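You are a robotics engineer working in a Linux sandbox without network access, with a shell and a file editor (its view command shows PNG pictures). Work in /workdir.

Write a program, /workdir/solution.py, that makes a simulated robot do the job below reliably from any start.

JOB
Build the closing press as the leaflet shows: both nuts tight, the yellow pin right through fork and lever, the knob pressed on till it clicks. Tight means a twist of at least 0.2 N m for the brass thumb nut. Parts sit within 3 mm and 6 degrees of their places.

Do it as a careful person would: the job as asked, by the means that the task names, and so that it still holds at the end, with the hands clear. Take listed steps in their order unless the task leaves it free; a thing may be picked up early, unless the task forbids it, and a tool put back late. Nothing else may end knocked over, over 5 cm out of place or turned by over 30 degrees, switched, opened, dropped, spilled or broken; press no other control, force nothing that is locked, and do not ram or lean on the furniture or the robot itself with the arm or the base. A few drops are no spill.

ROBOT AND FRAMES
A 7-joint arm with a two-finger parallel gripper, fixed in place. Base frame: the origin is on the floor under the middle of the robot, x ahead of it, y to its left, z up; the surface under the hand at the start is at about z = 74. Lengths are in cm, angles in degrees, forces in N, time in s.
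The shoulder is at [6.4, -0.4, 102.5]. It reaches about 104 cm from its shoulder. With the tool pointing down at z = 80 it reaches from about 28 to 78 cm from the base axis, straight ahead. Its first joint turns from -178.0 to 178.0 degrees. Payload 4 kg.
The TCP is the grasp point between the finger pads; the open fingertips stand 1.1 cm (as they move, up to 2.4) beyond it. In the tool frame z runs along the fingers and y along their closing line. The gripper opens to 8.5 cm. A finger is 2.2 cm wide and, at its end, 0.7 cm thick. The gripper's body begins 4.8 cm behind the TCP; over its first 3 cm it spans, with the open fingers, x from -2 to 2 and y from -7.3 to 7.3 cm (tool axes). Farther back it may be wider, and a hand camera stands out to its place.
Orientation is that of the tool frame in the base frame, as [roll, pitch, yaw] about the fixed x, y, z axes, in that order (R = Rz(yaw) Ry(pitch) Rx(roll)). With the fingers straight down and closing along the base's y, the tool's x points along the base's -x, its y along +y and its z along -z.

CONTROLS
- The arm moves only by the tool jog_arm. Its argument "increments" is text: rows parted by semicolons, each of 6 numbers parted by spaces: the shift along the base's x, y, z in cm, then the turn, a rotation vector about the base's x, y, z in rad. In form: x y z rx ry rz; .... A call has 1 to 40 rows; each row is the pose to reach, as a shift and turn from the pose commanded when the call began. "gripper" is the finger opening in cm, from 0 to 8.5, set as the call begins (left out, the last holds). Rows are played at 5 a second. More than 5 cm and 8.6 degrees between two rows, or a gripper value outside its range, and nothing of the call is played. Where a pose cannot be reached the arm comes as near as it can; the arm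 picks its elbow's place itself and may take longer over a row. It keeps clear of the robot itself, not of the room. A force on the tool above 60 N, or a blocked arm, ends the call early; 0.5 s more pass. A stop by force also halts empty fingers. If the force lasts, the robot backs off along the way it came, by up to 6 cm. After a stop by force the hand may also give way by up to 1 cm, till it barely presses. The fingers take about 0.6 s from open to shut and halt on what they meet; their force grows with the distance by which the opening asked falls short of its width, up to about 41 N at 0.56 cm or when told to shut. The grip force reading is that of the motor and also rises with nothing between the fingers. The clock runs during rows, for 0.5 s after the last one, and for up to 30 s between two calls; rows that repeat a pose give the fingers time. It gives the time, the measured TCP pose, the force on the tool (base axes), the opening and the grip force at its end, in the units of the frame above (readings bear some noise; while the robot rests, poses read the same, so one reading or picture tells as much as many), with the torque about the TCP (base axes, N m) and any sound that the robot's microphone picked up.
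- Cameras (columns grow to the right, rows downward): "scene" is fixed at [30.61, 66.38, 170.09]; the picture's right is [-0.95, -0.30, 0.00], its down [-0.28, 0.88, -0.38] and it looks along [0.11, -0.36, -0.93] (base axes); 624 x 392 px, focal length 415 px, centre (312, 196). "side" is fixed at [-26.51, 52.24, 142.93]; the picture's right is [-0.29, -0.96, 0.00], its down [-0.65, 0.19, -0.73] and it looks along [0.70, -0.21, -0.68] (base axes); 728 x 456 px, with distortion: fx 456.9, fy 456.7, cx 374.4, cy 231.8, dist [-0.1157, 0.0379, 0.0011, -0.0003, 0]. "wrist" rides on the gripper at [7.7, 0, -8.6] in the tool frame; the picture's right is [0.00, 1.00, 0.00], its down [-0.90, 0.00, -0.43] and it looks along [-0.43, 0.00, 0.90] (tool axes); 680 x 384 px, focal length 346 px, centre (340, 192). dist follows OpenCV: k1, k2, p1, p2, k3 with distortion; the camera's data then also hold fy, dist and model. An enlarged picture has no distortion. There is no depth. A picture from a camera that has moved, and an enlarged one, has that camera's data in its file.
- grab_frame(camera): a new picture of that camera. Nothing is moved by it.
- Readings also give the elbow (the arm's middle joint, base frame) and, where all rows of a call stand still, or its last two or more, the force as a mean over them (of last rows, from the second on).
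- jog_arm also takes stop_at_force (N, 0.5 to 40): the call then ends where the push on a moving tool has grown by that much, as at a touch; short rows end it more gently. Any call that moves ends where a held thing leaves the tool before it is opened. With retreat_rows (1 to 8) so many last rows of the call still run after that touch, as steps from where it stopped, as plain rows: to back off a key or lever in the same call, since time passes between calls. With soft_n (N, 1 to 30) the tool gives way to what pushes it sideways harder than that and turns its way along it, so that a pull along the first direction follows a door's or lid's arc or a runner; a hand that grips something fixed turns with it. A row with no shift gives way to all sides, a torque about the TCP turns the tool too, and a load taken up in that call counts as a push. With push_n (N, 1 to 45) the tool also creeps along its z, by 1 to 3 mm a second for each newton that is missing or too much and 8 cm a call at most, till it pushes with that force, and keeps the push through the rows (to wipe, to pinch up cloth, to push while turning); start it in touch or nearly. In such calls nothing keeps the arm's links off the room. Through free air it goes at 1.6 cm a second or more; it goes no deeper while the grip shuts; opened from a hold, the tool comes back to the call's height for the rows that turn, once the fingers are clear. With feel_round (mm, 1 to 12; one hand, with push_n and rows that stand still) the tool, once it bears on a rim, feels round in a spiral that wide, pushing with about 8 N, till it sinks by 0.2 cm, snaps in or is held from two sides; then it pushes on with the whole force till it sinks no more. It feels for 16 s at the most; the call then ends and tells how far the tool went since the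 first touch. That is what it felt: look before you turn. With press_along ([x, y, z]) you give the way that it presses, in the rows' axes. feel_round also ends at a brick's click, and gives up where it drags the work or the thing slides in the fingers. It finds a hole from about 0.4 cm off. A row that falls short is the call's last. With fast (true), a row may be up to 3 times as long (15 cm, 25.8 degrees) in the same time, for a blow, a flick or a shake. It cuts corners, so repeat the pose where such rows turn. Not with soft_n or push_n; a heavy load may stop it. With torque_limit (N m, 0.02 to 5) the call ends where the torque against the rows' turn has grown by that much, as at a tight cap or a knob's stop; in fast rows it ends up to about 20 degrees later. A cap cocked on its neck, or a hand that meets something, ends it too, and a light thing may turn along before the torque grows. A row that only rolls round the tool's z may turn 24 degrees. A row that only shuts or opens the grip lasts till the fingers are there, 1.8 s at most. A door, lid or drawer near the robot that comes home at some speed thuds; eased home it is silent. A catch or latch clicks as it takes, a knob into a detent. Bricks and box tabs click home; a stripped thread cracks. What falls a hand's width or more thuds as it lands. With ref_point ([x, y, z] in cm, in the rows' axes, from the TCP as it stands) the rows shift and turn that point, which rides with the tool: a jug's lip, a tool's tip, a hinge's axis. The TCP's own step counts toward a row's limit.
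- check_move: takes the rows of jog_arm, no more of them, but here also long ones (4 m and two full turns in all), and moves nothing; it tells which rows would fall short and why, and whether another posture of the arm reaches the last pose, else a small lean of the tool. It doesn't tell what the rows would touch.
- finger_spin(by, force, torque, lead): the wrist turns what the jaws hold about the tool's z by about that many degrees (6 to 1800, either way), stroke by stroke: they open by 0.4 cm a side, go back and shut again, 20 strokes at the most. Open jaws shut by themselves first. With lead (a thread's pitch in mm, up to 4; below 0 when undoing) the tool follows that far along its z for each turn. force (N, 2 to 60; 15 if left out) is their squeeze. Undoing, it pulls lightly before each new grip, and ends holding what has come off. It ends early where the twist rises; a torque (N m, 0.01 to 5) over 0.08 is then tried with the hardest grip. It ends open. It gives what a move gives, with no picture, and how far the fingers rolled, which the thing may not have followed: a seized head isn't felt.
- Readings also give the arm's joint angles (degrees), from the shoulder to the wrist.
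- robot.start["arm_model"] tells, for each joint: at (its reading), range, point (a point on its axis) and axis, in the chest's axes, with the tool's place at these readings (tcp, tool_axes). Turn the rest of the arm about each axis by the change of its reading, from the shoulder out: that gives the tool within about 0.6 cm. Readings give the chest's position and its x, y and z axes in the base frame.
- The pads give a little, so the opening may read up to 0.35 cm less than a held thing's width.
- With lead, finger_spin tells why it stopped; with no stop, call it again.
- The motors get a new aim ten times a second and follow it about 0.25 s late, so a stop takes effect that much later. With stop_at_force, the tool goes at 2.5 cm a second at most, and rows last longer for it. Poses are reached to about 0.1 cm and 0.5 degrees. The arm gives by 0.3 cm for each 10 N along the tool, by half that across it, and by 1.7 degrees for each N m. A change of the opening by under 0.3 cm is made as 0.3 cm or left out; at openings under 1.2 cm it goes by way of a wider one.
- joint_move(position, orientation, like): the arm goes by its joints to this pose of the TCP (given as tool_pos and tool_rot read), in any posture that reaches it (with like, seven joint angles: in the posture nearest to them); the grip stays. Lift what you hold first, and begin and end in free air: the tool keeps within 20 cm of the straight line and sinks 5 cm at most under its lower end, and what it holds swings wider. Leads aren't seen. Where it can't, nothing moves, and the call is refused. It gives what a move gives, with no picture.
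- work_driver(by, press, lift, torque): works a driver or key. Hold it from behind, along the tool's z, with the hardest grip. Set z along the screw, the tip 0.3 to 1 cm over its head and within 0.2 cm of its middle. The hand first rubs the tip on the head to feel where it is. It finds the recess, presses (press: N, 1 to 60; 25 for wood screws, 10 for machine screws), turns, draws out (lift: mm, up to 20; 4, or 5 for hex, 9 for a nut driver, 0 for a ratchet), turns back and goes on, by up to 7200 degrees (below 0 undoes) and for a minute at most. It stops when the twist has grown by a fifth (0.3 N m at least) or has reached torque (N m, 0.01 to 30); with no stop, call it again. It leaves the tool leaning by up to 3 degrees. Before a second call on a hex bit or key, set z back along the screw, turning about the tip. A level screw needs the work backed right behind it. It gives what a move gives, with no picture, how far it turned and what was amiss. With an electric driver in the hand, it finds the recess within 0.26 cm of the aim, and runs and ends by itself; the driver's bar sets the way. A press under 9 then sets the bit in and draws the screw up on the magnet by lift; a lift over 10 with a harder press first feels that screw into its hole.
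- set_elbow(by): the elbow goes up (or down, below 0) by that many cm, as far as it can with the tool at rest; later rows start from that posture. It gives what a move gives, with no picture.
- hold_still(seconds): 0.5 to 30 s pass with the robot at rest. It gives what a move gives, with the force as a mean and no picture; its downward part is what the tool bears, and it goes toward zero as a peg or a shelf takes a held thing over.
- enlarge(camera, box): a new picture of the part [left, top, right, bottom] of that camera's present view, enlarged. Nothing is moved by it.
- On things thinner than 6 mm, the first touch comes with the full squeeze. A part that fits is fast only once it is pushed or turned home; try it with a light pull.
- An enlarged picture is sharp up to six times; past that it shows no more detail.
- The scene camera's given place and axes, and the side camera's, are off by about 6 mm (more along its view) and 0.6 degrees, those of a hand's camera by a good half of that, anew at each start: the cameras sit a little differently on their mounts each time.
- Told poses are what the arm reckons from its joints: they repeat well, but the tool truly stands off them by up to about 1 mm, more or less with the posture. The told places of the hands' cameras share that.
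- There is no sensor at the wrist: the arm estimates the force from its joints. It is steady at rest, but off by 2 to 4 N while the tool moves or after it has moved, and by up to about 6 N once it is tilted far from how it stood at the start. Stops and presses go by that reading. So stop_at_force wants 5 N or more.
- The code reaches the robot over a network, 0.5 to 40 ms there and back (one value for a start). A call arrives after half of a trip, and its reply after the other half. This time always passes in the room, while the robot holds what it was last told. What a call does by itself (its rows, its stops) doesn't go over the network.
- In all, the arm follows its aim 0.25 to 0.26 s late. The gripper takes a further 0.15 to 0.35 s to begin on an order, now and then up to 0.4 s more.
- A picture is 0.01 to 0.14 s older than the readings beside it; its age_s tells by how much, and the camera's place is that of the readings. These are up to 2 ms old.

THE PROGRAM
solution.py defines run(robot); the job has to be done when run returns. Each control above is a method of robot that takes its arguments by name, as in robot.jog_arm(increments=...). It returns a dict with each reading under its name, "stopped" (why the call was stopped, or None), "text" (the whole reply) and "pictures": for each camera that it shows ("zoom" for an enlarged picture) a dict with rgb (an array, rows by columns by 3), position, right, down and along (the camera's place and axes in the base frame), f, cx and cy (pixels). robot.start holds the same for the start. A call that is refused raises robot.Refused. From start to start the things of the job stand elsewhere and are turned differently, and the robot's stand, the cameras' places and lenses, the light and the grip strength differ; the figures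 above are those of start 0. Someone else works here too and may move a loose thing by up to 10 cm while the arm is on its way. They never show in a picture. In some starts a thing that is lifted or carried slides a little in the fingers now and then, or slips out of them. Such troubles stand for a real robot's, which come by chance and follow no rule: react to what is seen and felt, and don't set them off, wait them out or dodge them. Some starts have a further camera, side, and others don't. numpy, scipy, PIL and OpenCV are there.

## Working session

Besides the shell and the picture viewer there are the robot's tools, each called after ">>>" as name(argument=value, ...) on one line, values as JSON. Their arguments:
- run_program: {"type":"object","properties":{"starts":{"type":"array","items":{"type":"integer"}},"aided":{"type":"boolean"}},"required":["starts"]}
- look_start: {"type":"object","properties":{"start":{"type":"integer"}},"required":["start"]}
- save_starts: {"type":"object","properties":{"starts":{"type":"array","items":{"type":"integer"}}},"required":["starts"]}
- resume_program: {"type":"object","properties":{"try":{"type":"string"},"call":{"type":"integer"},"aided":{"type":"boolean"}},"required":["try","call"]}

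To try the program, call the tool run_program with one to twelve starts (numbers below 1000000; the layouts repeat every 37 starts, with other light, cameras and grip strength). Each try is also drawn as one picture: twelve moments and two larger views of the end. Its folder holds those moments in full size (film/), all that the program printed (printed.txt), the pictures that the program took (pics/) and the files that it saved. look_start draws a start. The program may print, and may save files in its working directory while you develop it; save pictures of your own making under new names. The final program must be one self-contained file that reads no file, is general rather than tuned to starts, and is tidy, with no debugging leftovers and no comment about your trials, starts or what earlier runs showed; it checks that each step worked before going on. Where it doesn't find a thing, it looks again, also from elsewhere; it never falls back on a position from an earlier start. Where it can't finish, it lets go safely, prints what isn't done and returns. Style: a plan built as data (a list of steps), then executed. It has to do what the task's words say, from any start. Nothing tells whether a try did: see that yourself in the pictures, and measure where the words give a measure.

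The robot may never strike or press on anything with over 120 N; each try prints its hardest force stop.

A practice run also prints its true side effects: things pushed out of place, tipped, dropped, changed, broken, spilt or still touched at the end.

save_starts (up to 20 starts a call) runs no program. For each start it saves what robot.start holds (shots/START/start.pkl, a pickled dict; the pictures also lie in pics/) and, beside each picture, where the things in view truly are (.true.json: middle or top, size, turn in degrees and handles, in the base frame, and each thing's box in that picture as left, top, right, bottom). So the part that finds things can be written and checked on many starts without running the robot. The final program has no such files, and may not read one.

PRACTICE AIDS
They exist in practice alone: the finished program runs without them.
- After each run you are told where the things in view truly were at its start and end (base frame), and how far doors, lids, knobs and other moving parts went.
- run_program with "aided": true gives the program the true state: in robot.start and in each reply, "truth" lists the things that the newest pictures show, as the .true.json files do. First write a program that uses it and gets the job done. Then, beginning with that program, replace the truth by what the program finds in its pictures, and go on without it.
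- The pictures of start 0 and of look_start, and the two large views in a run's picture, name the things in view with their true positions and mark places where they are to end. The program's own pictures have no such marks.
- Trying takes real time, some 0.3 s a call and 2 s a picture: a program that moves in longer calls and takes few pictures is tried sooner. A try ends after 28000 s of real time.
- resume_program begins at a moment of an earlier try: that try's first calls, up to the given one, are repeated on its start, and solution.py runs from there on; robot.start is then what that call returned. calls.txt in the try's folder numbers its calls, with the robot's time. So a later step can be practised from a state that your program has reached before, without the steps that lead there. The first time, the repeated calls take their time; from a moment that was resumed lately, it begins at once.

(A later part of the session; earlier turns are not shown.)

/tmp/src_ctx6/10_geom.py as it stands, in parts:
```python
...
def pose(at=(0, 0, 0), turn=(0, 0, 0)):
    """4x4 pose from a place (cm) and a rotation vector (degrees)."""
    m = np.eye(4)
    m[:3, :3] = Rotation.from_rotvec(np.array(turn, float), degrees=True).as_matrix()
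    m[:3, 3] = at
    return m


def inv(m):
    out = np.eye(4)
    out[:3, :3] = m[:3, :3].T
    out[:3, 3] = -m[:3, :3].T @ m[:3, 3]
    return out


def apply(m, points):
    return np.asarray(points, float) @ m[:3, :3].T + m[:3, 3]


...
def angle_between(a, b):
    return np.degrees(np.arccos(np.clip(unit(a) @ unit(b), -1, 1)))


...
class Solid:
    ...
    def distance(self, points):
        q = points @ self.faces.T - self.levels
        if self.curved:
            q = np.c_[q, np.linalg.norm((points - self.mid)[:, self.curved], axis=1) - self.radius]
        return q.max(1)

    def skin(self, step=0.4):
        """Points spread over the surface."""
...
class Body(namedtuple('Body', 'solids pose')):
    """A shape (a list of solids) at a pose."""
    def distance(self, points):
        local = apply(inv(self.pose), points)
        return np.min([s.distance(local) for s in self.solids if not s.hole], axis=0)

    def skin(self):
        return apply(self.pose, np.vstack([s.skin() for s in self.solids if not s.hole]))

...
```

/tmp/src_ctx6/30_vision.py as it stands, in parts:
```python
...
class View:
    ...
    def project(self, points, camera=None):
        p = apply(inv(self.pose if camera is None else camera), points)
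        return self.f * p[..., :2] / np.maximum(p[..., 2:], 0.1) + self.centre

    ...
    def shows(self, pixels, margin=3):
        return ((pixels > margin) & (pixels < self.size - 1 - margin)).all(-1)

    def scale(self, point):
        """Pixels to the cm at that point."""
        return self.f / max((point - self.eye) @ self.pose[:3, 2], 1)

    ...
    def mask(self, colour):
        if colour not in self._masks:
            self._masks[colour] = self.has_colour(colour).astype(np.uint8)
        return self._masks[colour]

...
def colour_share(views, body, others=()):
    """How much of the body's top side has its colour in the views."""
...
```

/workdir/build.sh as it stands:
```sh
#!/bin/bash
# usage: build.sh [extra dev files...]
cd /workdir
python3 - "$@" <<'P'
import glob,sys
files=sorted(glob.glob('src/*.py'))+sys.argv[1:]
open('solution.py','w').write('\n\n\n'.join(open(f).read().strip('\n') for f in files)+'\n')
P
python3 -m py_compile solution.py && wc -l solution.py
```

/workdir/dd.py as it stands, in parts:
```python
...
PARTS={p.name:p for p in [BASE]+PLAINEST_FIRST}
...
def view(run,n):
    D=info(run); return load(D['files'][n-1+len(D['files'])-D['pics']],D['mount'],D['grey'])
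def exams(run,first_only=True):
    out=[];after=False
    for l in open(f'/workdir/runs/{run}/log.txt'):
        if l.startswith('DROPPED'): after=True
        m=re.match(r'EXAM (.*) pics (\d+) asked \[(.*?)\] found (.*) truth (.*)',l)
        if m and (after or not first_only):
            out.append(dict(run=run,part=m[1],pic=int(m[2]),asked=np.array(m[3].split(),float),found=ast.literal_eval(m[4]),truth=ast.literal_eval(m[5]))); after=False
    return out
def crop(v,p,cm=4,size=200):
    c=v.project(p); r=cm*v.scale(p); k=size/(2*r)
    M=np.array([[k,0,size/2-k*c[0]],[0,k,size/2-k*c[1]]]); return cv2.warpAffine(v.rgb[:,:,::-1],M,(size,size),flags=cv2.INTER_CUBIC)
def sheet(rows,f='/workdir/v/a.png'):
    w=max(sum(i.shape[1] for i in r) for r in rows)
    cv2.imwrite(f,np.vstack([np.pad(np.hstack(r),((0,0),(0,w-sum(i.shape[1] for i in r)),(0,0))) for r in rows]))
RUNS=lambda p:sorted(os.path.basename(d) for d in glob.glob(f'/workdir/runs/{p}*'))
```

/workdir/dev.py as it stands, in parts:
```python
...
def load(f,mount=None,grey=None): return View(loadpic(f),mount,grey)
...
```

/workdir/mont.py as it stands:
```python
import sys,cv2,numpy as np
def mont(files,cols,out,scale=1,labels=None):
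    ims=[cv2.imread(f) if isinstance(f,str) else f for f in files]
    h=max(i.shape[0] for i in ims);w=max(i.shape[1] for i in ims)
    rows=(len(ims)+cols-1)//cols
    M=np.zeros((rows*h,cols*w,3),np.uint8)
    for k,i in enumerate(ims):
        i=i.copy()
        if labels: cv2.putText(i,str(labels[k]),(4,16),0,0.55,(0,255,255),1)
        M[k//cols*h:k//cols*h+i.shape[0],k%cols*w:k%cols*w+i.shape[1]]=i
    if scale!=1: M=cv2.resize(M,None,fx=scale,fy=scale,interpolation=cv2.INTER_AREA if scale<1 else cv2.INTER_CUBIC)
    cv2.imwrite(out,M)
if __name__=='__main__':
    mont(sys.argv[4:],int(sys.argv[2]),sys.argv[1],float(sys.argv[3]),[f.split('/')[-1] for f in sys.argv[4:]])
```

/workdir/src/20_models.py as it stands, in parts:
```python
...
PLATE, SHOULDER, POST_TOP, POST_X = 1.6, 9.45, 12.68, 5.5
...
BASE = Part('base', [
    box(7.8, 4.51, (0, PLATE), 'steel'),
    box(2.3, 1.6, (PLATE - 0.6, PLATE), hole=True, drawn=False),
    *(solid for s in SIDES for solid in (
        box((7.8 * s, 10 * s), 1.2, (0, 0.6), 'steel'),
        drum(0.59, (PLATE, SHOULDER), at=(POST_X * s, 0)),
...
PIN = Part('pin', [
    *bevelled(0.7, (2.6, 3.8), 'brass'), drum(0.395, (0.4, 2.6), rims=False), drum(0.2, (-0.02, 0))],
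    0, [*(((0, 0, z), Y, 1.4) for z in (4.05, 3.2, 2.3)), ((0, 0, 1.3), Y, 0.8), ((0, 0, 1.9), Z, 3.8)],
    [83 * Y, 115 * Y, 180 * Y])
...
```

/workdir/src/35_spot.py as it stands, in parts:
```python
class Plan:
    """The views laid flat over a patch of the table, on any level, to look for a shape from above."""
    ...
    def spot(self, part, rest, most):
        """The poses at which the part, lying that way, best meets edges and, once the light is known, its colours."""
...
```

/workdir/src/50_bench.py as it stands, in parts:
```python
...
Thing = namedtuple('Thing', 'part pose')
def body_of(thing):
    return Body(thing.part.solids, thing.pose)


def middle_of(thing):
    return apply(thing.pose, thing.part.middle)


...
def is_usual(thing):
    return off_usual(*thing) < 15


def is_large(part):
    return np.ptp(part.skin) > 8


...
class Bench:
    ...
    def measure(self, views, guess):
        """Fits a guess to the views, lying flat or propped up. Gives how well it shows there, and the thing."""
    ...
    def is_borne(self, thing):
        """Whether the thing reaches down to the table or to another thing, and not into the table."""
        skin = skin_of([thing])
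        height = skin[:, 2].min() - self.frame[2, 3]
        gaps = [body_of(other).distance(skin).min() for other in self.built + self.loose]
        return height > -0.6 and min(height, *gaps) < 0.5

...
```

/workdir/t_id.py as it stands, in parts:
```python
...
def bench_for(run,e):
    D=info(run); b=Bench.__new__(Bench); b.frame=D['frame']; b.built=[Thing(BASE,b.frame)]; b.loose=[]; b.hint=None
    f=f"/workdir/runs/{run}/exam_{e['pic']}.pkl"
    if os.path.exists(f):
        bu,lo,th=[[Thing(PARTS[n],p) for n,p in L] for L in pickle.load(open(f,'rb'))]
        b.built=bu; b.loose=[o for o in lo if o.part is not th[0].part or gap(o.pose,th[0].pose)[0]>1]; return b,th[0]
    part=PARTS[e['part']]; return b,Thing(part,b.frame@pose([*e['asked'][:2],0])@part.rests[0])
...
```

```bash
cd /workdir && cat t_id.py dd.py && cat x/log.py x/drop.py x/arg.py; cat dr.sh cyc.sh lg.sh tr.sh; ls runs | tail -20
```

```text
"""t_id.py PREFIX [part]: offline identify() on the first exam after each drop, where the part is in two views"""
from dd import *
import time
def bench_for(run,e):
    D=info(run); b=Bench.__new__(Bench); b.frame=D['frame']; b.built=[Thing(BASE,b.frame)]; b.loose=[]; b.hint=None
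    f=f"/workdir/runs/{run}/exam_{e['pic']}.pkl"
    if os.path.exists(f):
        bu,lo,th=[[Thing(PARTS[n],p) for n,p in L] for L in pickle.load(open(f,'rb'))]
        b.built=bu; b.loose=[o for o in lo if o.part is not th[0].part or gap(o.pose,th[0].pose)[0]>1]; return b,th[0]
    part=PARTS[e['part']]; return b,Thing(part,b.frame@pose([*e['asked'][:2],0])@part.rests[0])
if __name__=='__main__':
  for run in RUNS(sys.argv[1]):
    for e in exams(run):
        if len(sys.argv)>2 and e['part'] not in sys.argv[2:]: continue
        b,th=bench_for(run,e); V=[view(run,e['pic']+k) for k in range(3)]
        n=[sum(v.shows(v.project(apply(b.frame,t[0])),20) for v in V) for t in e['truth']]
        if max(n)<2: continue
        t0=time.time(); s,f=b.identify(V,th,True); c=apply(inv(b.frame),middle_of(f)); t=min(e['truth'],key=lambda t:np.linalg.norm(c-t[0])); tilt=angle_between(f.pose[:3,2],Z)
        ok=s>=.55 and np.linalg.norm(c-t[0])<0.45 and (f.part is PIN or min(abs(tilt-t[1]),abs(180-tilt-t[1]) if f.part.flip else 99)<8)
        if not ok or len(sys.argv)>2: print(run[4:],e['part'],'OK' if ok else 'BAD',f'{s:.2f}',c.round(1),round(tilt),e['truth'],n,f'{time.time()-t0:.0f}s',flush=True)
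"""helpers for drop-test runs: exams(run) -> list of dict(part, views, truth...)"""
from dev import *
import re, ast
PARTS={p.name:p for p in [BASE]+PLAINEST_FIRST}
_C={}
def info(run):
    if run not in _C:
        D=pickle.load(open(f'/workdir/runs/{run}/fits.pkl','rb'))
        D['files']=sorted(glob.glob(f'/workdir/runs/{run}/pics/*zoom.png'),key=lambda s:int(os.path.basename(s).split('_')[0]))
        D.setdefault('grey',[f['grey'] for f in D['fits'] if f['grey'] is not None][0]); _C[run]=D
    return _C[run]
def view(run,n):
    D=info(run); return load(D['files'][n-1+len(D['files'])-D['pics']],D['mount'],D['grey'])
def exams(run,first_only=True):
    out=[];after=False
    for l in open(f'/workdir/runs/{run}/log.txt'):
        if l.startswith('DROPPED'): after=True
        m=re.match(r'EXAM (.*) pics (\d+) asked \[(.*?)\] found (.*) truth (.*)',l)
        if m and (after or not first_only):
            out.append(dict(run=run,part=m[1],pic=int(m[2]),asked=np.array(m[3].split(),float),found=ast.literal_eval(m[4]),truth=ast.literal_eval(m[5]))); after=False
    return out
def crop(v,p,cm=4,size=200):
    c=v.project(p); r=cm*v.scale(p); k=size/(2*r)
    M=np.array([[k,0,size/2-k*c[0]],[0,k,size/2-k*c[1]]]); return cv2.warpAffine(v.rgb[:,:,::-1],M,(size,size),flags=cv2.INTER_CUBIC)
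def sheet(rows,f='/workdir/v/a.png'):
    w=max(sum(i.shape[1] for i in r) for r in rows)
    cv2.imwrite(f,np.vstack([np.pad(np.hstack(r),((0,0),(0,w-sum(i.shape[1] for i in r)),(0,0))) for r in rows]))
RUNS=lambda p:sorted(os.path.basename(d) for d in glob.glob(f'/workdir/runs/{p}*'))
import pickle as _pickle, sys as _sys, time as _time, traceback as _tb
np.set_printoptions(precision=2, suppress=True, linewidth=200)
_log = open('log.txt', 'w', buffering=1)
_S = dict(calls=0, pics=0, fits=[], builder=None, truth=None)
def note(*a):
    print(*[np.round(x, 3) if isinstance(x, (float, np.ndarray)) else x for x in a], file=_log)
_KIND = {'brass die': DIE, 'ram bar': RAM, 'black punch': PUNCH, 'blue bridge': BRIDGE, 'push rod': ROD, 'steel lever': LEVER,
         'yellow pivot pin': PIN, 'return spring': SPRING, 'red spacer': SPACER, 'black ball knob': KNOB, 'brass thumb nut': NUT, 'pin rack': RACK}
_CENTRE = {'die': (0, 0, 1.1), 'ram bar': (0, 0, .7), 'punch': (0, 0, 1.9), 'bridge': (0, 1.75, 2.5), 'push rod': (0, 0, 1.95), 'lever': (0, -5.25, 1.35),
           'pin': (0, 0, 1.9), 'spring': (0, 0, 2.25), 'spacer': (0, 0, 1.05), 'knob': (0, 0, 1.25), 'thumb nut': (0, 0, .75), 'rack': (0, 0, 1.15)}
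def _truth_of(part, at):
    c = apply(at, _CENTRE[part.name]); T = [t for t in _S['truth'] or [] if _KIND.get(t['name']) is part]
    if not T: return ''
    t = min(T, key=lambda t: np.linalg.norm(c - t['centre']))
    T = _S['builder'].hand.tool
    if _S['builder'].held and _S['builder'].held.part is part: return f"inhand err {T[:3, :3].T @ (t['centre'] - c)} at {apply(inv(T), t['centre']).round(2)} tilt {t.get('tilt')}"
    return f"truth-fit {np.round(t['centre'] - c, 2)} tilt {t.get('tilt')} yaw {t.get('yaw')}"
class _Robot:
    def __init__(s, r): s.r = r; s.start = r.start; s.Refused = r.Refused
    def __getattr__(s, n):
        def f(**k):
            r = getattr(s.r, n)(**k); _S['calls'] += 1
            if r.get('truth'): _S['truth'] = r['truth']
            if n == 'enlarge': _S['pics'] += 1
            elif n != 'check_move':
                who = '<'.join(fr.name for fr in _tb.extract_stack()[-2:-7:-1] if fr.name not in ('jog', 'move', 'call', 'run', 'f', '_run', '_do_step'))
                extra = {a: (np.round(b, 2).tolist()) for a, b in k.items() if a not in ('increments', 'like', 'orientation', 'press_along')}
                std = ('stopped', 'text', 'time_s', 'tool_pos', 'tool_rot', 'wrist_force', 'moment', 'width', 'grasp_force', 'joint angles', 'elbow', 'truth', 'pictures', 'chest position', 'chest axes', 'mean force', "joints allow a turn about the tool's z of")
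                odd = {a: b for a, b in r.items() if a not in std and not a.startswith('stopped in')}
                if ('look' not in who and 'travel' not in who) or r['stopped'] or r.get('heard') or abs(r['joint angles'][2]) > 60:
                    note(f"  #{_S['calls']} t{r['time_s']:.0f} {n if n != 'jog_arm' else ''} {who} {extra or ''} p{r['tool_pos']} F{r['wrist_force']} w{r['width']} q3={r['joint angles'][2]:.0f} q7={r['joint angles'][6]:.0f}", (r['stopped'] or '').replace("the force on the tool changed by as much as was asked; the commanded pose now lies on the row's line, as far along as the tool got", 'touch'), odd or '')
            return r
        return f
_View_init = View.__init__
def _vi(s, *a, **k): _View_init(s, *a, **k); s.number = _S['pics']
View.__init__ = _vi
_fit_body = fit_body
def _name(solids): return next((p for p in [BASE] + PLAINEST_FIRST if p.solids is solids), None)
def fit_body(views, body, spread, others=(), rounds=2, pivot=None):
    fit = _fit_body(views, body, spread, others, rounds, pivot)
    who = _sys._getframe(1).f_code.co_name; who = _sys._getframe(2).f_code.co_name if who == '<genexpr>' else who; part = _name(body.solids)
    if who != 'calibrate' and not any(fr.name == 'candidates' for fr in _tb.extract_stack()[-5:]):
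        pv = pose(body.pose[:3, 3]) if pivot is None else pivot; d = inv(pv) @ fit.pose @ inv(body.pose) @ pv
        note(f" fit{len(_S['fits'])} {who} {part and part.name} score {fit.score:.2f} n{fit.count} d{d[:3, 3].round(2)} r{turn_of(d).round(1)}", _truth_of(part, fit.pose) if part and part is not BASE else '')
        _S['fits'].append(dict(who=who, part=part and part.name, pics=[v.number for v in views], cams=[v.pose for v in views], grey=views[0].grey, pose=body.pose, spread=spread, pivot=pivot, fit=tuple(fit),
                               others=[((_name(o.solids).name if _name(o.solids) else _S['builder'].hand.opening), o.pose) for o in others]))
    return fit
_B_init = Builder.__init__
def _bi(s, r, p): _B_init(s, r, p); _S['builder'] = s
Builder.__init__ = _bi
_best = best_grip
def best_grip(thing, around, *a):
    t = _time.process_time(); g = _best(thing, around, *a)
    who = _sys._getframe(2).f_code.co_name
    if who not in ('fetch', 'shift', 'prepare'): return g
    if g: note(' grip', who, thing.part.name, 'cost %.0f' % g.cost, 'pick', np.hstack(twist_and_lean(g.tool))[:3].round(), 'place', np.hstack(twist_and_lean(g.seat @ inv(g.in_hand)))[:3].round(), 'r', np.linalg.norm((g.tool[:3, 3] - SHOULDER_AT)[:2]), len(around), 'cpu', _time.process_time() - t)
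    else: note(' no grip', who, thing.part.name); _pickle.dump((thing.part.name, thing.pose, around), open('nogrip.pkl', 'wb'))
    return g
_T_init = Trouble.__init__
def _ti(s, *a): note('TROUBLE', *a); Exception.__init__(s, *a)
Trouble.__init__ = _ti
_PARTS = {p.name: p for p in [BASE] + PLAINEST_FIRST}
def _dump(b, tag):
    th = lambda L: [(t.part.name, t.pose) for t in L]
    _pickle.dump(dict(call=_S['calls'], frame=b.bench.frame, built=th(b.bench.built), loose=th(b.bench.loose), mount=b.hand.mount, grey=b.hand.grey, ceiling=b.hand.ceiling, aim=b.hand.aim,
                      held=b.held and th([b.held]), width=b.hand.holding), open(f'state_{tag}.pkl', 'wb'))
def _restore(b, run, tag):
    d = _pickle.load(open(f'/workdir/runs/{run}/state_{tag}.pkl', 'rb')); th = lambda L: [Thing(_PARTS[n], p) for n, p in L]
    b.bench.frame, b.bench.built, b.bench.loose = d['frame'], th(d['built']), th(d['loose'])
    b.hand.mount, b.hand.grey, b.hand.ceiling, b.hand.aim = d['mount'], d['grey'], d['ceiling'], d['aim']
    b.held = d['held'] and th(d['held'])[0]; b.hand.holding = b.held and d['width']; _S['calls'] = d['call']
_do = Builder.do
def _do_step(b, step):
    index = [s is step for s in PLAN].index(True)
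    note('STEP', index, step.name, 'call', _S['calls']); _dump(b, index); _do(b, step); _dump(b, index + 1); note('DONE', index, 'call', _S['calls'])
Builder.do = _do_step
_G_init = GiveUp.__init__
def _gi(s, *a): note('GAVE UP', *a); Exception.__init__(s, *a)
GiveUp.__init__ = _gi
_drag = best_drag
def best_drag(thing, around, table):
    w = _drag(thing, around, table); note('DRAG', thing.part.name, w and w[1]); return w
_clear = Bench.clearing
def _cl(s, part):
    r = _clear(s, part); note('STAGE', part.name, apply(inv(s.frame), r[0][:3, 3])); return r
Bench.clearing = _cl
_run = run
def run(robot):
    t = _time.time()
    try: _run(_Robot(robot))
    except (Trouble, GiveUp) as e: print('Trouble', e); note('GAVE UP', e)
    finally:
        b = _S['builder']
        _pickle.dump(dict(pics=_S["pics"], fits=_S["fits"], frame=b.bench.frame, mount=b.hand.mount), open('fits.pkl', 'wb'))
        print('real', round(_time.time() - t), 'cpu', round(_time.process_time()), 'pics', _S['pics'])
_exam = Bench.examine
def _ex(s, thing, unsure):
    first = _S['pics'] + 1; state = [[(t.part.name, t.pose) for t in L] for L in (s.built, s.loose, [thing])]; found, around = _exam(s, thing, unsure)
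    _pickle.dump(state, open(f'exam_{first}.pkl', 'wb'))
    T = [t for t in _S['truth'] or [] if _KIND.get(t['name']) is thing.part]
    note('EXAM', thing.part.name, 'pics', first, 'asked', apply(inv(s.frame), middle_of(thing)).round(1), 'found', found and (apply(inv(s.frame), middle_of(found)).round(1).tolist(), round(angle_between(found.pose[:3, 2], Z))),
         'truth', [(apply(inv(s.frame), t['centre']).round(1).tolist(), t.get('tilt')) for t in T])
    return found, around
Bench.examine = _ex
def _fetch(b, step):
    for _ in range(6):
        try: return b.fetch(step)
        except Trouble: b.recover()
def run(robot):
    b = Builder(_Robot(robot), PLAN); hand = b.hand
    rng = np.random.default_rng(int(abs(robot.start['tool_pos'][0]) * 100) + SEED)
    try:
        b.bench.find_base(); b.bench.survey([s.part for s in PLAN])
        for index in ORDER:
            step = PLAN[index]
            for k in range(DROPS + 1):
                c0 = _S['calls']; note('CYCLE', step.part.name, k, 'call', c0)
                try: seat = _fetch(b, step)
                except GiveUp: seat = None
                if seat is None: note('RESULT', step.part.name, k, 'FAILED', _S['calls'] - c0); b.recover(); break
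                goal = b.host(step).pose @ seat @ inv(b.held.pose)
                try:
                    up = hand.aloft(hand.aim); path = hand.route(shifted(goal, 15 * Z)); n = next((i for i, p in enumerate(path) if p[2, 3] > up[2, 3] - 0.5), 5)
                    hand.jog(path[:n + 1]); hand.close_up(skin_of([b.carried()]))
                    t = min([t for t in _S['truth'] if _KIND.get(t['name']) is step.part], key=lambda t: np.linalg.norm(t['centre'] - middle_of(b.carried())))
                    if k: note('RESULT', step.part.name, k, 'held', _S['calls'] - c0, 'tilt mine/true', round(angle_between(b.carried().pose[:3, 2], Z)), t.get('tilt'), _truth_of(step.part, b.carried().pose))
                    if k == DROPS: b.set_down(b.taken_from); b.bench.hint = None; break
                    held, hand.holding = b.held, None
                    hand.jog([shifted(hand.aim, -2 * Z), shifted(hand.aim, -4 * Z)])
                    d = unit((path[min(n + 3, len(path) - 1)] - path[n])[:3, 3] * (X + Y)); v = rng.uniform(0, 2.5); w = rng.normal(size=3) * (2, 2, 4)
                    w *= min(1, 7 / np.linalg.norm(w))
                    hand.jog([turned(shifted(hand.aim, min(j, 2) * 2 * Z + j * v * d), j * w) for j in (1, 2, 3)], gripper=WIDE_OPEN)
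                    note('DROPPED', step.part.name, apply(inv(b.bench.frame), middle_of(b.carried())).round(1))
                    hand.holding = 99; b.hand.opening = 0; b.held = held
                    part, at = held.part, middle_of(b.carried())
                    b.bench.hint = Thing(part, pose([*at[:2], b.table]) @ part.rests[0]); b.held = hand.holding = None
                    hand.move(shifted(hand.aim, 1 * Z))
                except Trouble: b.recover()
    finally: _pickle.dump(dict(pics=_S['pics'], fits=_S['fits'], frame=b.bench.frame, mount=b.hand.mount, grey=b.hand.grey), open('fits.pkl', 'wb'))
ORDER, DROPS, SEED = [0, 1, 3, 4, 5, 7, 8, 10, 11, 12, 13], 1, 0
#!/bin/bash
# dr.sh RUN: results of the drop test
for d in runs/$1*; do echo "== $(basename $d)"; grep "^RESULT" $d/log.txt | sed 's/^RESULT //; s/ tilt mine.true//; s/ inhand.*//; s/ held//' | tr '\n' ';'; echo; done
#!/bin/bash
# cyc.sh RUN PART K [width]: the log of one drop cycle
sed -n "/^CYCLE $2 $3/,/^CYCLE/p" /workdir/runs/$1/log.txt | grep -v "#.* line_up<\|travel<look\|#.* hover<\|grip<take\|fit.* measure\|let_go<" | sed 's/<do_step//g; s/<_fetch//; s/stop_at_force/saf/; s/; the commanded pose is now the measured one//; s/  */ /g; s/, /,/g; s/ q3=.*q7=[-0-9]*//' | cut -c1-${4:-170}
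#!/bin/bash
# lg.sh RUN [width]: the log without the routine moves
grep -v "#.* line_up<\|let_go<\|travel<look\|#.* take<\|#.* hover<\|grip<take\|^DONE" /workdir/runs/$1/log.txt | sed 's/<do_step//g; s/<do / /; s/stop_at_force/saf/; s/; the commanded pose is now the measured one//; s/<genexpr>/held/; s/  */ /g' | cut -c1-${2:-210}
#!/bin/bash
# tr.sh PREFIX: troubles per run
for d in runs/$1*; do echo "== $(basename $d)"; grep "^STEP\|TROUBLE\|GAVE\|heard\|no grip f\|^DRAG\|^STAGE" $d/log.txt | sed 's/^STEP \([0-9]*\).*call \([0-9]*\)/S\1@\2/; s/.*heard.: .\([a-z ]*\).*/[\1]/; s/^TROUBLE//' | cut -c1-90 | uniq -c | awk '{c=$1; $1=""; printf "%s%s;", $0, (c>1? " x" c : "")}' | sed 's/\( S[0-9]*@[0-9]*;\)*\( S[0-9]*@[0-9]*;\)/\2/g' | cut -c1-${2:-600}; echo; done
030_start17
031_start4
032_start1
032_start10
032_start14
032_start17
032_start18
032_start5
032_start6
032_start8
032_start9
033_start14
034_start12
034_start15
034_start19
034_start21
034_start22
034_start25
034_start26
034_start27
```

```bash
cd /workdir && ./build.sh x/log.py && time python3 t_id.py 034 "push rod" && cat dev.py | head -60
```

```text
1867 solution.py
start12 push rod BAD 0.76 [-17.1  -1.6   1.9] 0 [([-0.7, 9.4, 0.6], 90)] [np.int64(3)] 3s
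start15 push rod BAD 0.86 [2.4 5.2 1.9] 0 [([15.8, 13.4, 0.6], 90)] [np.int64(3)] 3s
start19 push rod BAD 0.78 [2.5 5.3 2.2] 8 [([-2.7, 6.5, 0.6], 90)] [np.int64(3)] 3s
start21 push rod BAD 0.68 [ 1.2 -3.2  3.5] 0 [([3.6, 10.1, 0.6], 90)] [np.int64(3)] 3s
start22 push rod BAD 0.76 [-5.7 -5.9  2. ] 0 [([-11.3, 2.8, 0.7], 90)] [np.int64(3)] 3s
start25 push rod OK 0.85 [ 1.3 -0.4  1.8] 81 [([1.3, -0.5, 1.9], 74)] [np.int64(3)] 3s
start26 push rod BAD 0.80 [  8.5 -10.6   2. ] 0 [([-2.5, -1.7, 2.2], 90)] [np.int64(3)] 3s
start27 push rod BAD 0.71 [12.3 -0.3  1.9] 0 [([11.6, -2.3, 0.6], 90)] [np.int64(3)] 3s
import glob,json,pickle,os,sys
import numpy as np
np.set_printoptions(precision=3,suppress=True,linewidth=170)
for _f in sorted(glob.glob('/workdir/src/*.py')): exec(compile(open(_f).read(),_f,'exec'))
from mont import mont
def loadpic(f):
    j=json.load(open(f[:-3]+'json')); j['rgb']=cv2.imread(f)[:,:,::-1].copy(); return j
def load(f,mount=None,grey=None): return View(loadpic(f),mount,grey)
def draw(view,bodies,others=(),k=1,im=None,col=(0,255,255)):
    if im is None: im=cv2.resize(view.rgb[:,:,::-1],None,fx=k,fy=k,interpolation=cv2.INTER_CUBIC)
    for b in bodies:
        e=Edges(view,b,others,3)
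        if not len(e.points): continue
        o,w=e.match(np.zeros(len(e.points)),1.6)
        for p,ww in zip(e.pixels,w):
            cv2.circle(im,tuple(np.rint(((p+0.5)*k-0.5)*8).astype(int).tolist()),7,col if ww>0.2 else (255,0,255),-1,cv2.LINE_AA,3)
    return im
import inspect
def shape_fit(views,fn,P,pspread,mount=None,fixed=(),sig=0.1,iters=5,others=(),per_view=0.02):
    allp={k:v.default for k,v in inspect.signature(fn).parameters.items()}
    names=[k for k in allp if k not in fixed]
    d=np.array([allp[k] for k in names],float); ps=np.maximum(np.array(pspread,float),1e-5)
    nv=len(views); offs=np.zeros((nv,3)); cams=[v.pose for v in views]
    mk=lambda d: fn(**{**allp,**dict(zip(names,d))})
    for it in range(iters):
        S=mk(d);E=[];J=[];idx=[]
        for k,v in enumerate(views):
            v.pose=shifted(cams[k],offs[k]); e=Edges(v,Body(S,P),others,8,900)
            if not len(e.points): continue
            eye=apply(inv(P),v.eye); step=max(3/v.scale(P[:3,3]),sum(s.half.sum() for s in S if s.drawn)*3/900)
            al=lambda S:np.vstack([s.outline(eye,step)[0] for s in S if s.drawn])
            A=al(S); j=np.array([np.argmin(np.abs(A-p).sum(1)) for p in e.points]); cols=[]
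            for h in np.eye(len(d))*1e-6:
                B=al(mk(d+h)); sg=1
                if len(B)!=len(A): B=al(mk(d-h)); sg=-1
                cols.append(sg*(B[j]-A[j])/1e-6 if len(B)==len(A) else 0*A[j])
            E.append(e);idx.append(k);J.append(np.stack(cols,-1))
        def travel(x):
            P2=P@pose(x[:3],x[3:6]); o=x[6+len(d):].reshape(-1,3)
            return [((e.view.project(apply(P2,e.points+j@x[6:6+len(d)]),shifted(cams[k],offs[k]+o[k]))-e.pixels)*e.normals).sum(1) for e,j,k in zip(E,J,idx)]
        sp=np.r_[ps,np.full(len(d),sig),np.full(3*nv,max(per_view,1e-5))]
        x=refine(E,travel,np.zeros(len(sp)),sp,(4,3,2,1.5,1) if it<2 else (1.5,1,0.8))
        P=P@pose(x[:3],x[3:6]); d=d+x[6:6+len(d)]; offs+=x[6+len(d):].reshape(-1,3)
    for k,v in enumerate(views): v.pose=shifted(cams[k],offs[k])
    print({k:round(float(a),3) for k,a in zip(names,d)},' pose',P[:3,3],turn_of(P))
    return mk(d),P
KIND={'brass die':DIE,'ram bar':RAM,'black punch':PUNCH,'blue bridge':BRIDGE,'push rod':ROD,'steel lever':LEVER,'yellow pivot pin':PIN,'return spring':SPRING,'red spacer':SPACER,'black ball knob':KNOB,'brass thumb nut':NUT}
def truth_pose(t,z=74.0):
    k=KIND[t['name']]; P=pose([*t['centre'][:2],z],t['yaw']*Z)
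    if k is BRIDGE: P=P@pose(-1.75*Y)
    if k is LEVER: P=P@pose(5.25*Y)
    if k is PIN: P=P@PIN.rests[0]
    return P
def survey_of(run):
    S=pickle.load(open(f'/workdir/runs/{run}/state.pkl','rb'))
    fs=sorted(glob.glob(f'/workdir/runs/{run}/pics/*zoom.png'))
    S['views']=[load(f,S['mount']) for f in fs[-12:]]; S['cal']=[load(f,S['mount']) for f in fs[-19:-13]]
    g=np.median([np.median(v.tones(v.project(apply(S['frame'],[(x,y,1.6) for x in(-3,0,3) for y in(-3,3)]))),0) for v in S['cal']],0)
    for v in S['views']+S['cal']: v.grey=g
    S['parts']=[(KIND[t['name']],truth_pose(t,S['frame'][2,3])) for t in S['truth'] if t['name'] in KIND]
real	0m26.828s
user	0m33.869s
sys	0m0.331s
```

```bash
cd /workdir && cat > t_rod.py <<'E'
from t_id import *
rows=[]
name=sys.argv[1]
for run in RUNS('034'):
    for e in exams(run):
        if e['part']!=name: continue
        b,th=bench_for(run,e); V=[view(run,e['pic']+k) for k in range(3)]
        part=PARTS[name]
        for t in e['truth']:
            if abs(t[1]-90)>20: continue
            P=apply(b.frame,t[0])
            if sum(v.shows(v.project(P),20) for v in V)<2: continue
            rows.append([crop(v,P,3.2,220) for v in V])
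            plan=Plan(V,b.frame@pose([*t[0][:2],0]),(8,8),0.14)
            sp=plan.spot(part,part.rests[1],3)
            print(run,[(np.linalg.norm((middle_of(Thing(part,a))-P)[:2]).round(1),round(float(m),2),round(b.measure(V,Thing(part,a))[0],2), round(colour_share(V,Body(part.solids,a)),2)) for a,m in sp])
rows=[rows[i]+(rows[i+1] if i+1<len(rows) else []) for i in range(0,len(rows),2)]
sheet(rows)
E
python3 t_rod.py "push rod"
```

```text
034_start12 [(np.float64(0.1), 0.63, 0.63, 0.74), (np.float64(7.7), 0.44, 0.0, 0.97), (np.float64(5.5), 0.38, 0.0, 0.98)]
034_start15 [(np.float64(0.1), 0.67, 0.76, 0.88), (np.float64(4.6), 0.42, 0.49, 1.0), (np.float64(6.1), 0.38, 0.48, 1.0)]
034_start19 [(np.float64(0.0), 0.75, 0.74, 0.91), (np.float64(4.2), 0.44, 0.78, 0.95), (np.float64(3.1), 0.38, 0.0, 0.96)]
034_start21 [(np.float64(0.1), 0.54, 0.64, 0.71), (np.float64(6.6), 0.43, 0.0, 0.97), (np.float64(6.2), 0.39, 0.0, 0.97)]
034_start22 [(np.float64(0.2), 0.64, 0.7, 0.83), (np.float64(6.2), 0.39, 0.0, 0.98), (np.float64(5.6), 0.31, 0.0, 0.98)]
034_start25 [(np.float64(3.6), 0.41, 0.0, 1.0), (np.float64(6.6), 0.4, 0.0, 0.96), (np.float64(6.0), 0.38, 0.84, 0.93)]
034_start26 [(np.float64(2.5), 0.52, 0.41, 0.97), (np.float64(6.5), 0.36, 0.61, 0.97), (np.float64(6.4), 0.34, 0.0, 0.91)]
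034_start27 [(np.float64(0.2), 0.65, 0.67, 0.87), (np.float64(8.6), 0.35, 0.0, 0.95), (np.float64(6.0), 0.34, 0.0, 0.91)]
```

View /workdir/v/a.png

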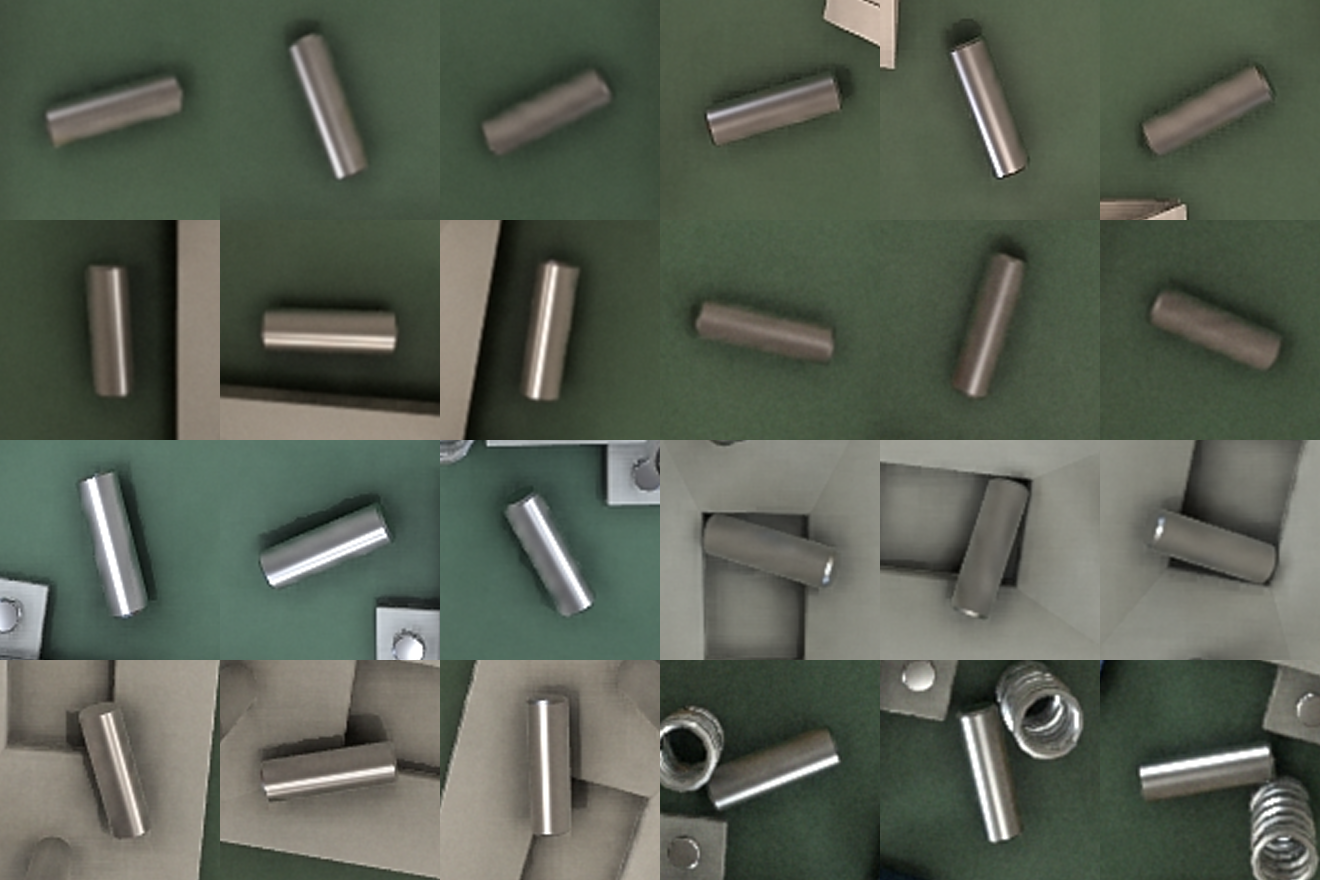

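```bash
cd /workdir && cat > t_rank.py <<'E'
from t_id import *
def ring_share(b,V,thing):
    """share of a band round the silhouette that differs from the part's colour, known bodies left out"""
    hits=[]
    cols={s.colour for s in thing.part.solids if s.colour}
    for v in V:
        if not v.shows(v.project(middle_of(thing)),5): continue
        def sil(things):
            m=np.zeros(v.rgb.shape[:2],np.uint8)
            for t in things:
                for s in t.part.solids:
                    if not s.hole: cv2.fillConvexPoly(m,cv2.convexHull(np.clip(v.project(apply(t.pose,s.skin())),-3000,3000).astype(np.int32)),1)
            return m
        m=sil([thing]); k=sil(b.built); sc=v.scale(middle_of(thing))
        d=cv2.distanceTransform(1-m,cv2.DIST_L2,3)/sc
        band=(d>0.15)&(d<0.35)&(cv2.dilate(k,np.ones((7,7)))==0)
        same=np.max([v.mask(c) for c in cols],0)
        hits.append(1-same[band])
    h=np.concatenate(hits) if hits else []
    return float(np.mean(h)) if len(h)>20 else -1
out=[]
for run in RUNS('034'):
    for e in exams(run):
        b,th=bench_for(run,e); V=[view(run,e['pic']+k) for k in range(3)]; part=th.part
        n=[sum(v.shows(v.project(apply(b.frame,t[0])),20) for v in V) for t in e['truth']]
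        if max(n)<2: continue
        centre=apply(inv(b.frame),middle_of(th))*(X+Y); cell=0.25 if is_large(part) else 0.14
        plans=[Plan(V,b.frame@pose(centre),(18,18),cell),Plan(V,b.frame@pose(PLATE*Z),BASE.solids[0].half+2,cell,on_mat=False)]
        for pi,plan in enumerate(plans):
            for rest in part.rests:
                k=0
                for at,merit in plan.spot(part,rest,12):
                    g=Thing(part,at); mid=middle_of(g); col=np.linspace([*mid[:2],plan.corner[2,3]+.5],mid+2*Z,5)
                    if merit<0.18 or body_of(b.built[0]).distance(col).min()<0.3: continue
                    k+=1
                    if k>3: break
                    s,f=b.measure(V,g)
                    if s<0.45 or not b.is_borne(f): continue
                    c=apply(inv(b.frame),middle_of(f)); t=min(e['truth'],key=lambda t:np.linalg.norm(c-t[0])); tilt=angle_between(f.pose[:3,2],Z)
                    ok=np.linalg.norm(c-t[0])<0.45 and (part is PIN or min(abs(tilt-t[1]),abs(180-tilt-t[1]) if part.flip else 99)<8)
                    out.append(dict(run=run,part=part.name,ok=bool(ok),s=s,m=float(merit),u=is_usual(f),plan=pi,ring=ring_share(b,V,f),col=colour_share(V,body_of(f)),d=np.linalg.norm(c-t[0]),tilt=tilt,tt=t[1]))
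pickle.dump(out,open('/tmp/rank.pkl','wb'))
E
time python3 t_rank.py; cat > t_rank2.py <<'E'
import pickle,itertools,numpy as np
out=pickle.load(open('/tmp/rank.pkl','rb'))
G={}
for o in out: G.setdefault((o['run'],o['part']),[]).append(o)
print(len(G),'groups; with a true one',sum(any(o['ok'] for o in g) for g in G.values()))
def ev(wm,wu,wr,show=False):
    n=0
    for k,g in G.items():
        f=lambda o:o['s']+wm*o['m']+wu*o['u']+wr*(o['ring'] if o['ring']>=0 else 0.6)
        b=max(g,key=f); n+=b['ok']
        if show and not b['ok']:
            p=lambda o:f"s{o['s']:.2f} m{o['m']:.2f} u{o['u']:d} r{o['ring']:.2f} c{o['col']:.2f} p{o['plan']} d{o['d']:.1f} t{o['tilt']:.0f}/{o['tt']}"
            T=[o for o in g if o['ok']]
            print(k[0][4:],k[1],'|',p(b),'| true:',p(max(T,key=f)) if T else None)
    return n
for wr in (0,0.2,0.4,0.6): print(wr,[[ev(wm,wu,wr) for wm in (0.3,0.6,1)] for wu in (0.08,0.03)])
ev(0.6,0.05,0.4,True)
E
python3 t_rank2.py
```

```text
78 groups; with a true one 70
0 [[63, 68, 68], [64, 67, 66]]
0.2 [[69, 69, 68], [68, 67, 66]]
0.4 [[69, 69, 68], [68, 67, 66]]
0.6 [[69, 69, 68], [68, 67, 66]]
start12 die | s0.98 m0.93 u0 r1.00 c0.93 p0 d0.1 t180/0 | true: s0.97 m0.80 u1 r1.00 c0.92 p0 d0.1 t0/0
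start15 spring | s0.56 m0.55 u0 r0.87 c0.80 p0 d12.3 t90/90 | true: None
start15 ram bar | s0.80 m0.84 u1 r0.98 c0.97 p0 d0.4 t0/17 | true: None
start19 knob | s0.86 m0.69 u1 r0.96 c0.93 p0 d0.2 t0/77 | true: None
start21 knob | s0.73 m0.59 u1 r0.99 c0.78 p0 d0.4 t0/111 | true: None
start22 die | s0.98 m0.79 u0 r1.00 c0.76 p0 d0.2 t180/0 | true: s0.97 m0.72 u1 r1.00 c0.77 p0 d0.2 t0/0
start22 knob | s0.62 m0.19 u1 r0.26 c0.97 p0 d90.9 t0/137 | true: None
start26 spring | s0.46 m0.31 u1 r1.00 c0.70 p1 d12.4 t0/0 | true: None
start26 push rod | s0.80 m0.32 u1 r0.56 c0.65 p0 d14.1 t0/90 | true: None
start27 die | s0.76 m0.74 u0 r0.99 c0.99 p0 d0.3 t166/156 | true: None
real	5m41.873s
user	6m58.721s
sys	0m0.676s
```

```bash
cd /workdir && sed -i 's/for wr in (0,0.2,0.4,0.6): print.*/for wm in (0.5,0.6,0.8): print(wm,[ev(wm,wu,0) for wu in (0.08,0.1,0.12,0.15,0.2)])/; s/^ev(0.6.*//' t_rank2.py && python3 t_rank2.py; python3 t_rod.py spring | sed 's/np.float64//g'
```

```text
78 groups; with a true one 70
0.5 [67, 66, 65, 62, 62]
0.6 [68, 67, 66, 64, 62]
0.8 [68, 68, 69, 68, 65]
034_start15 [((3.4), 0.42, 0.33, 0.96), ((3.2), 0.39, 0.46, 0.87), ((6.5), 0.35, 0.29, 0.85)]
034_start19 [((3.8), 0.43, 0.52, 1.0), ((6.4), 0.36, 0.0, 1.0), ((5.4), 0.36, 0.0, 1.0)]
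034_start26 [((7.0), 0.43, 0.81, 0.99), ((5.3), 0.41, 0.52, 0.98), ((6.1), 0.38, 0.32, 1.0)]
```

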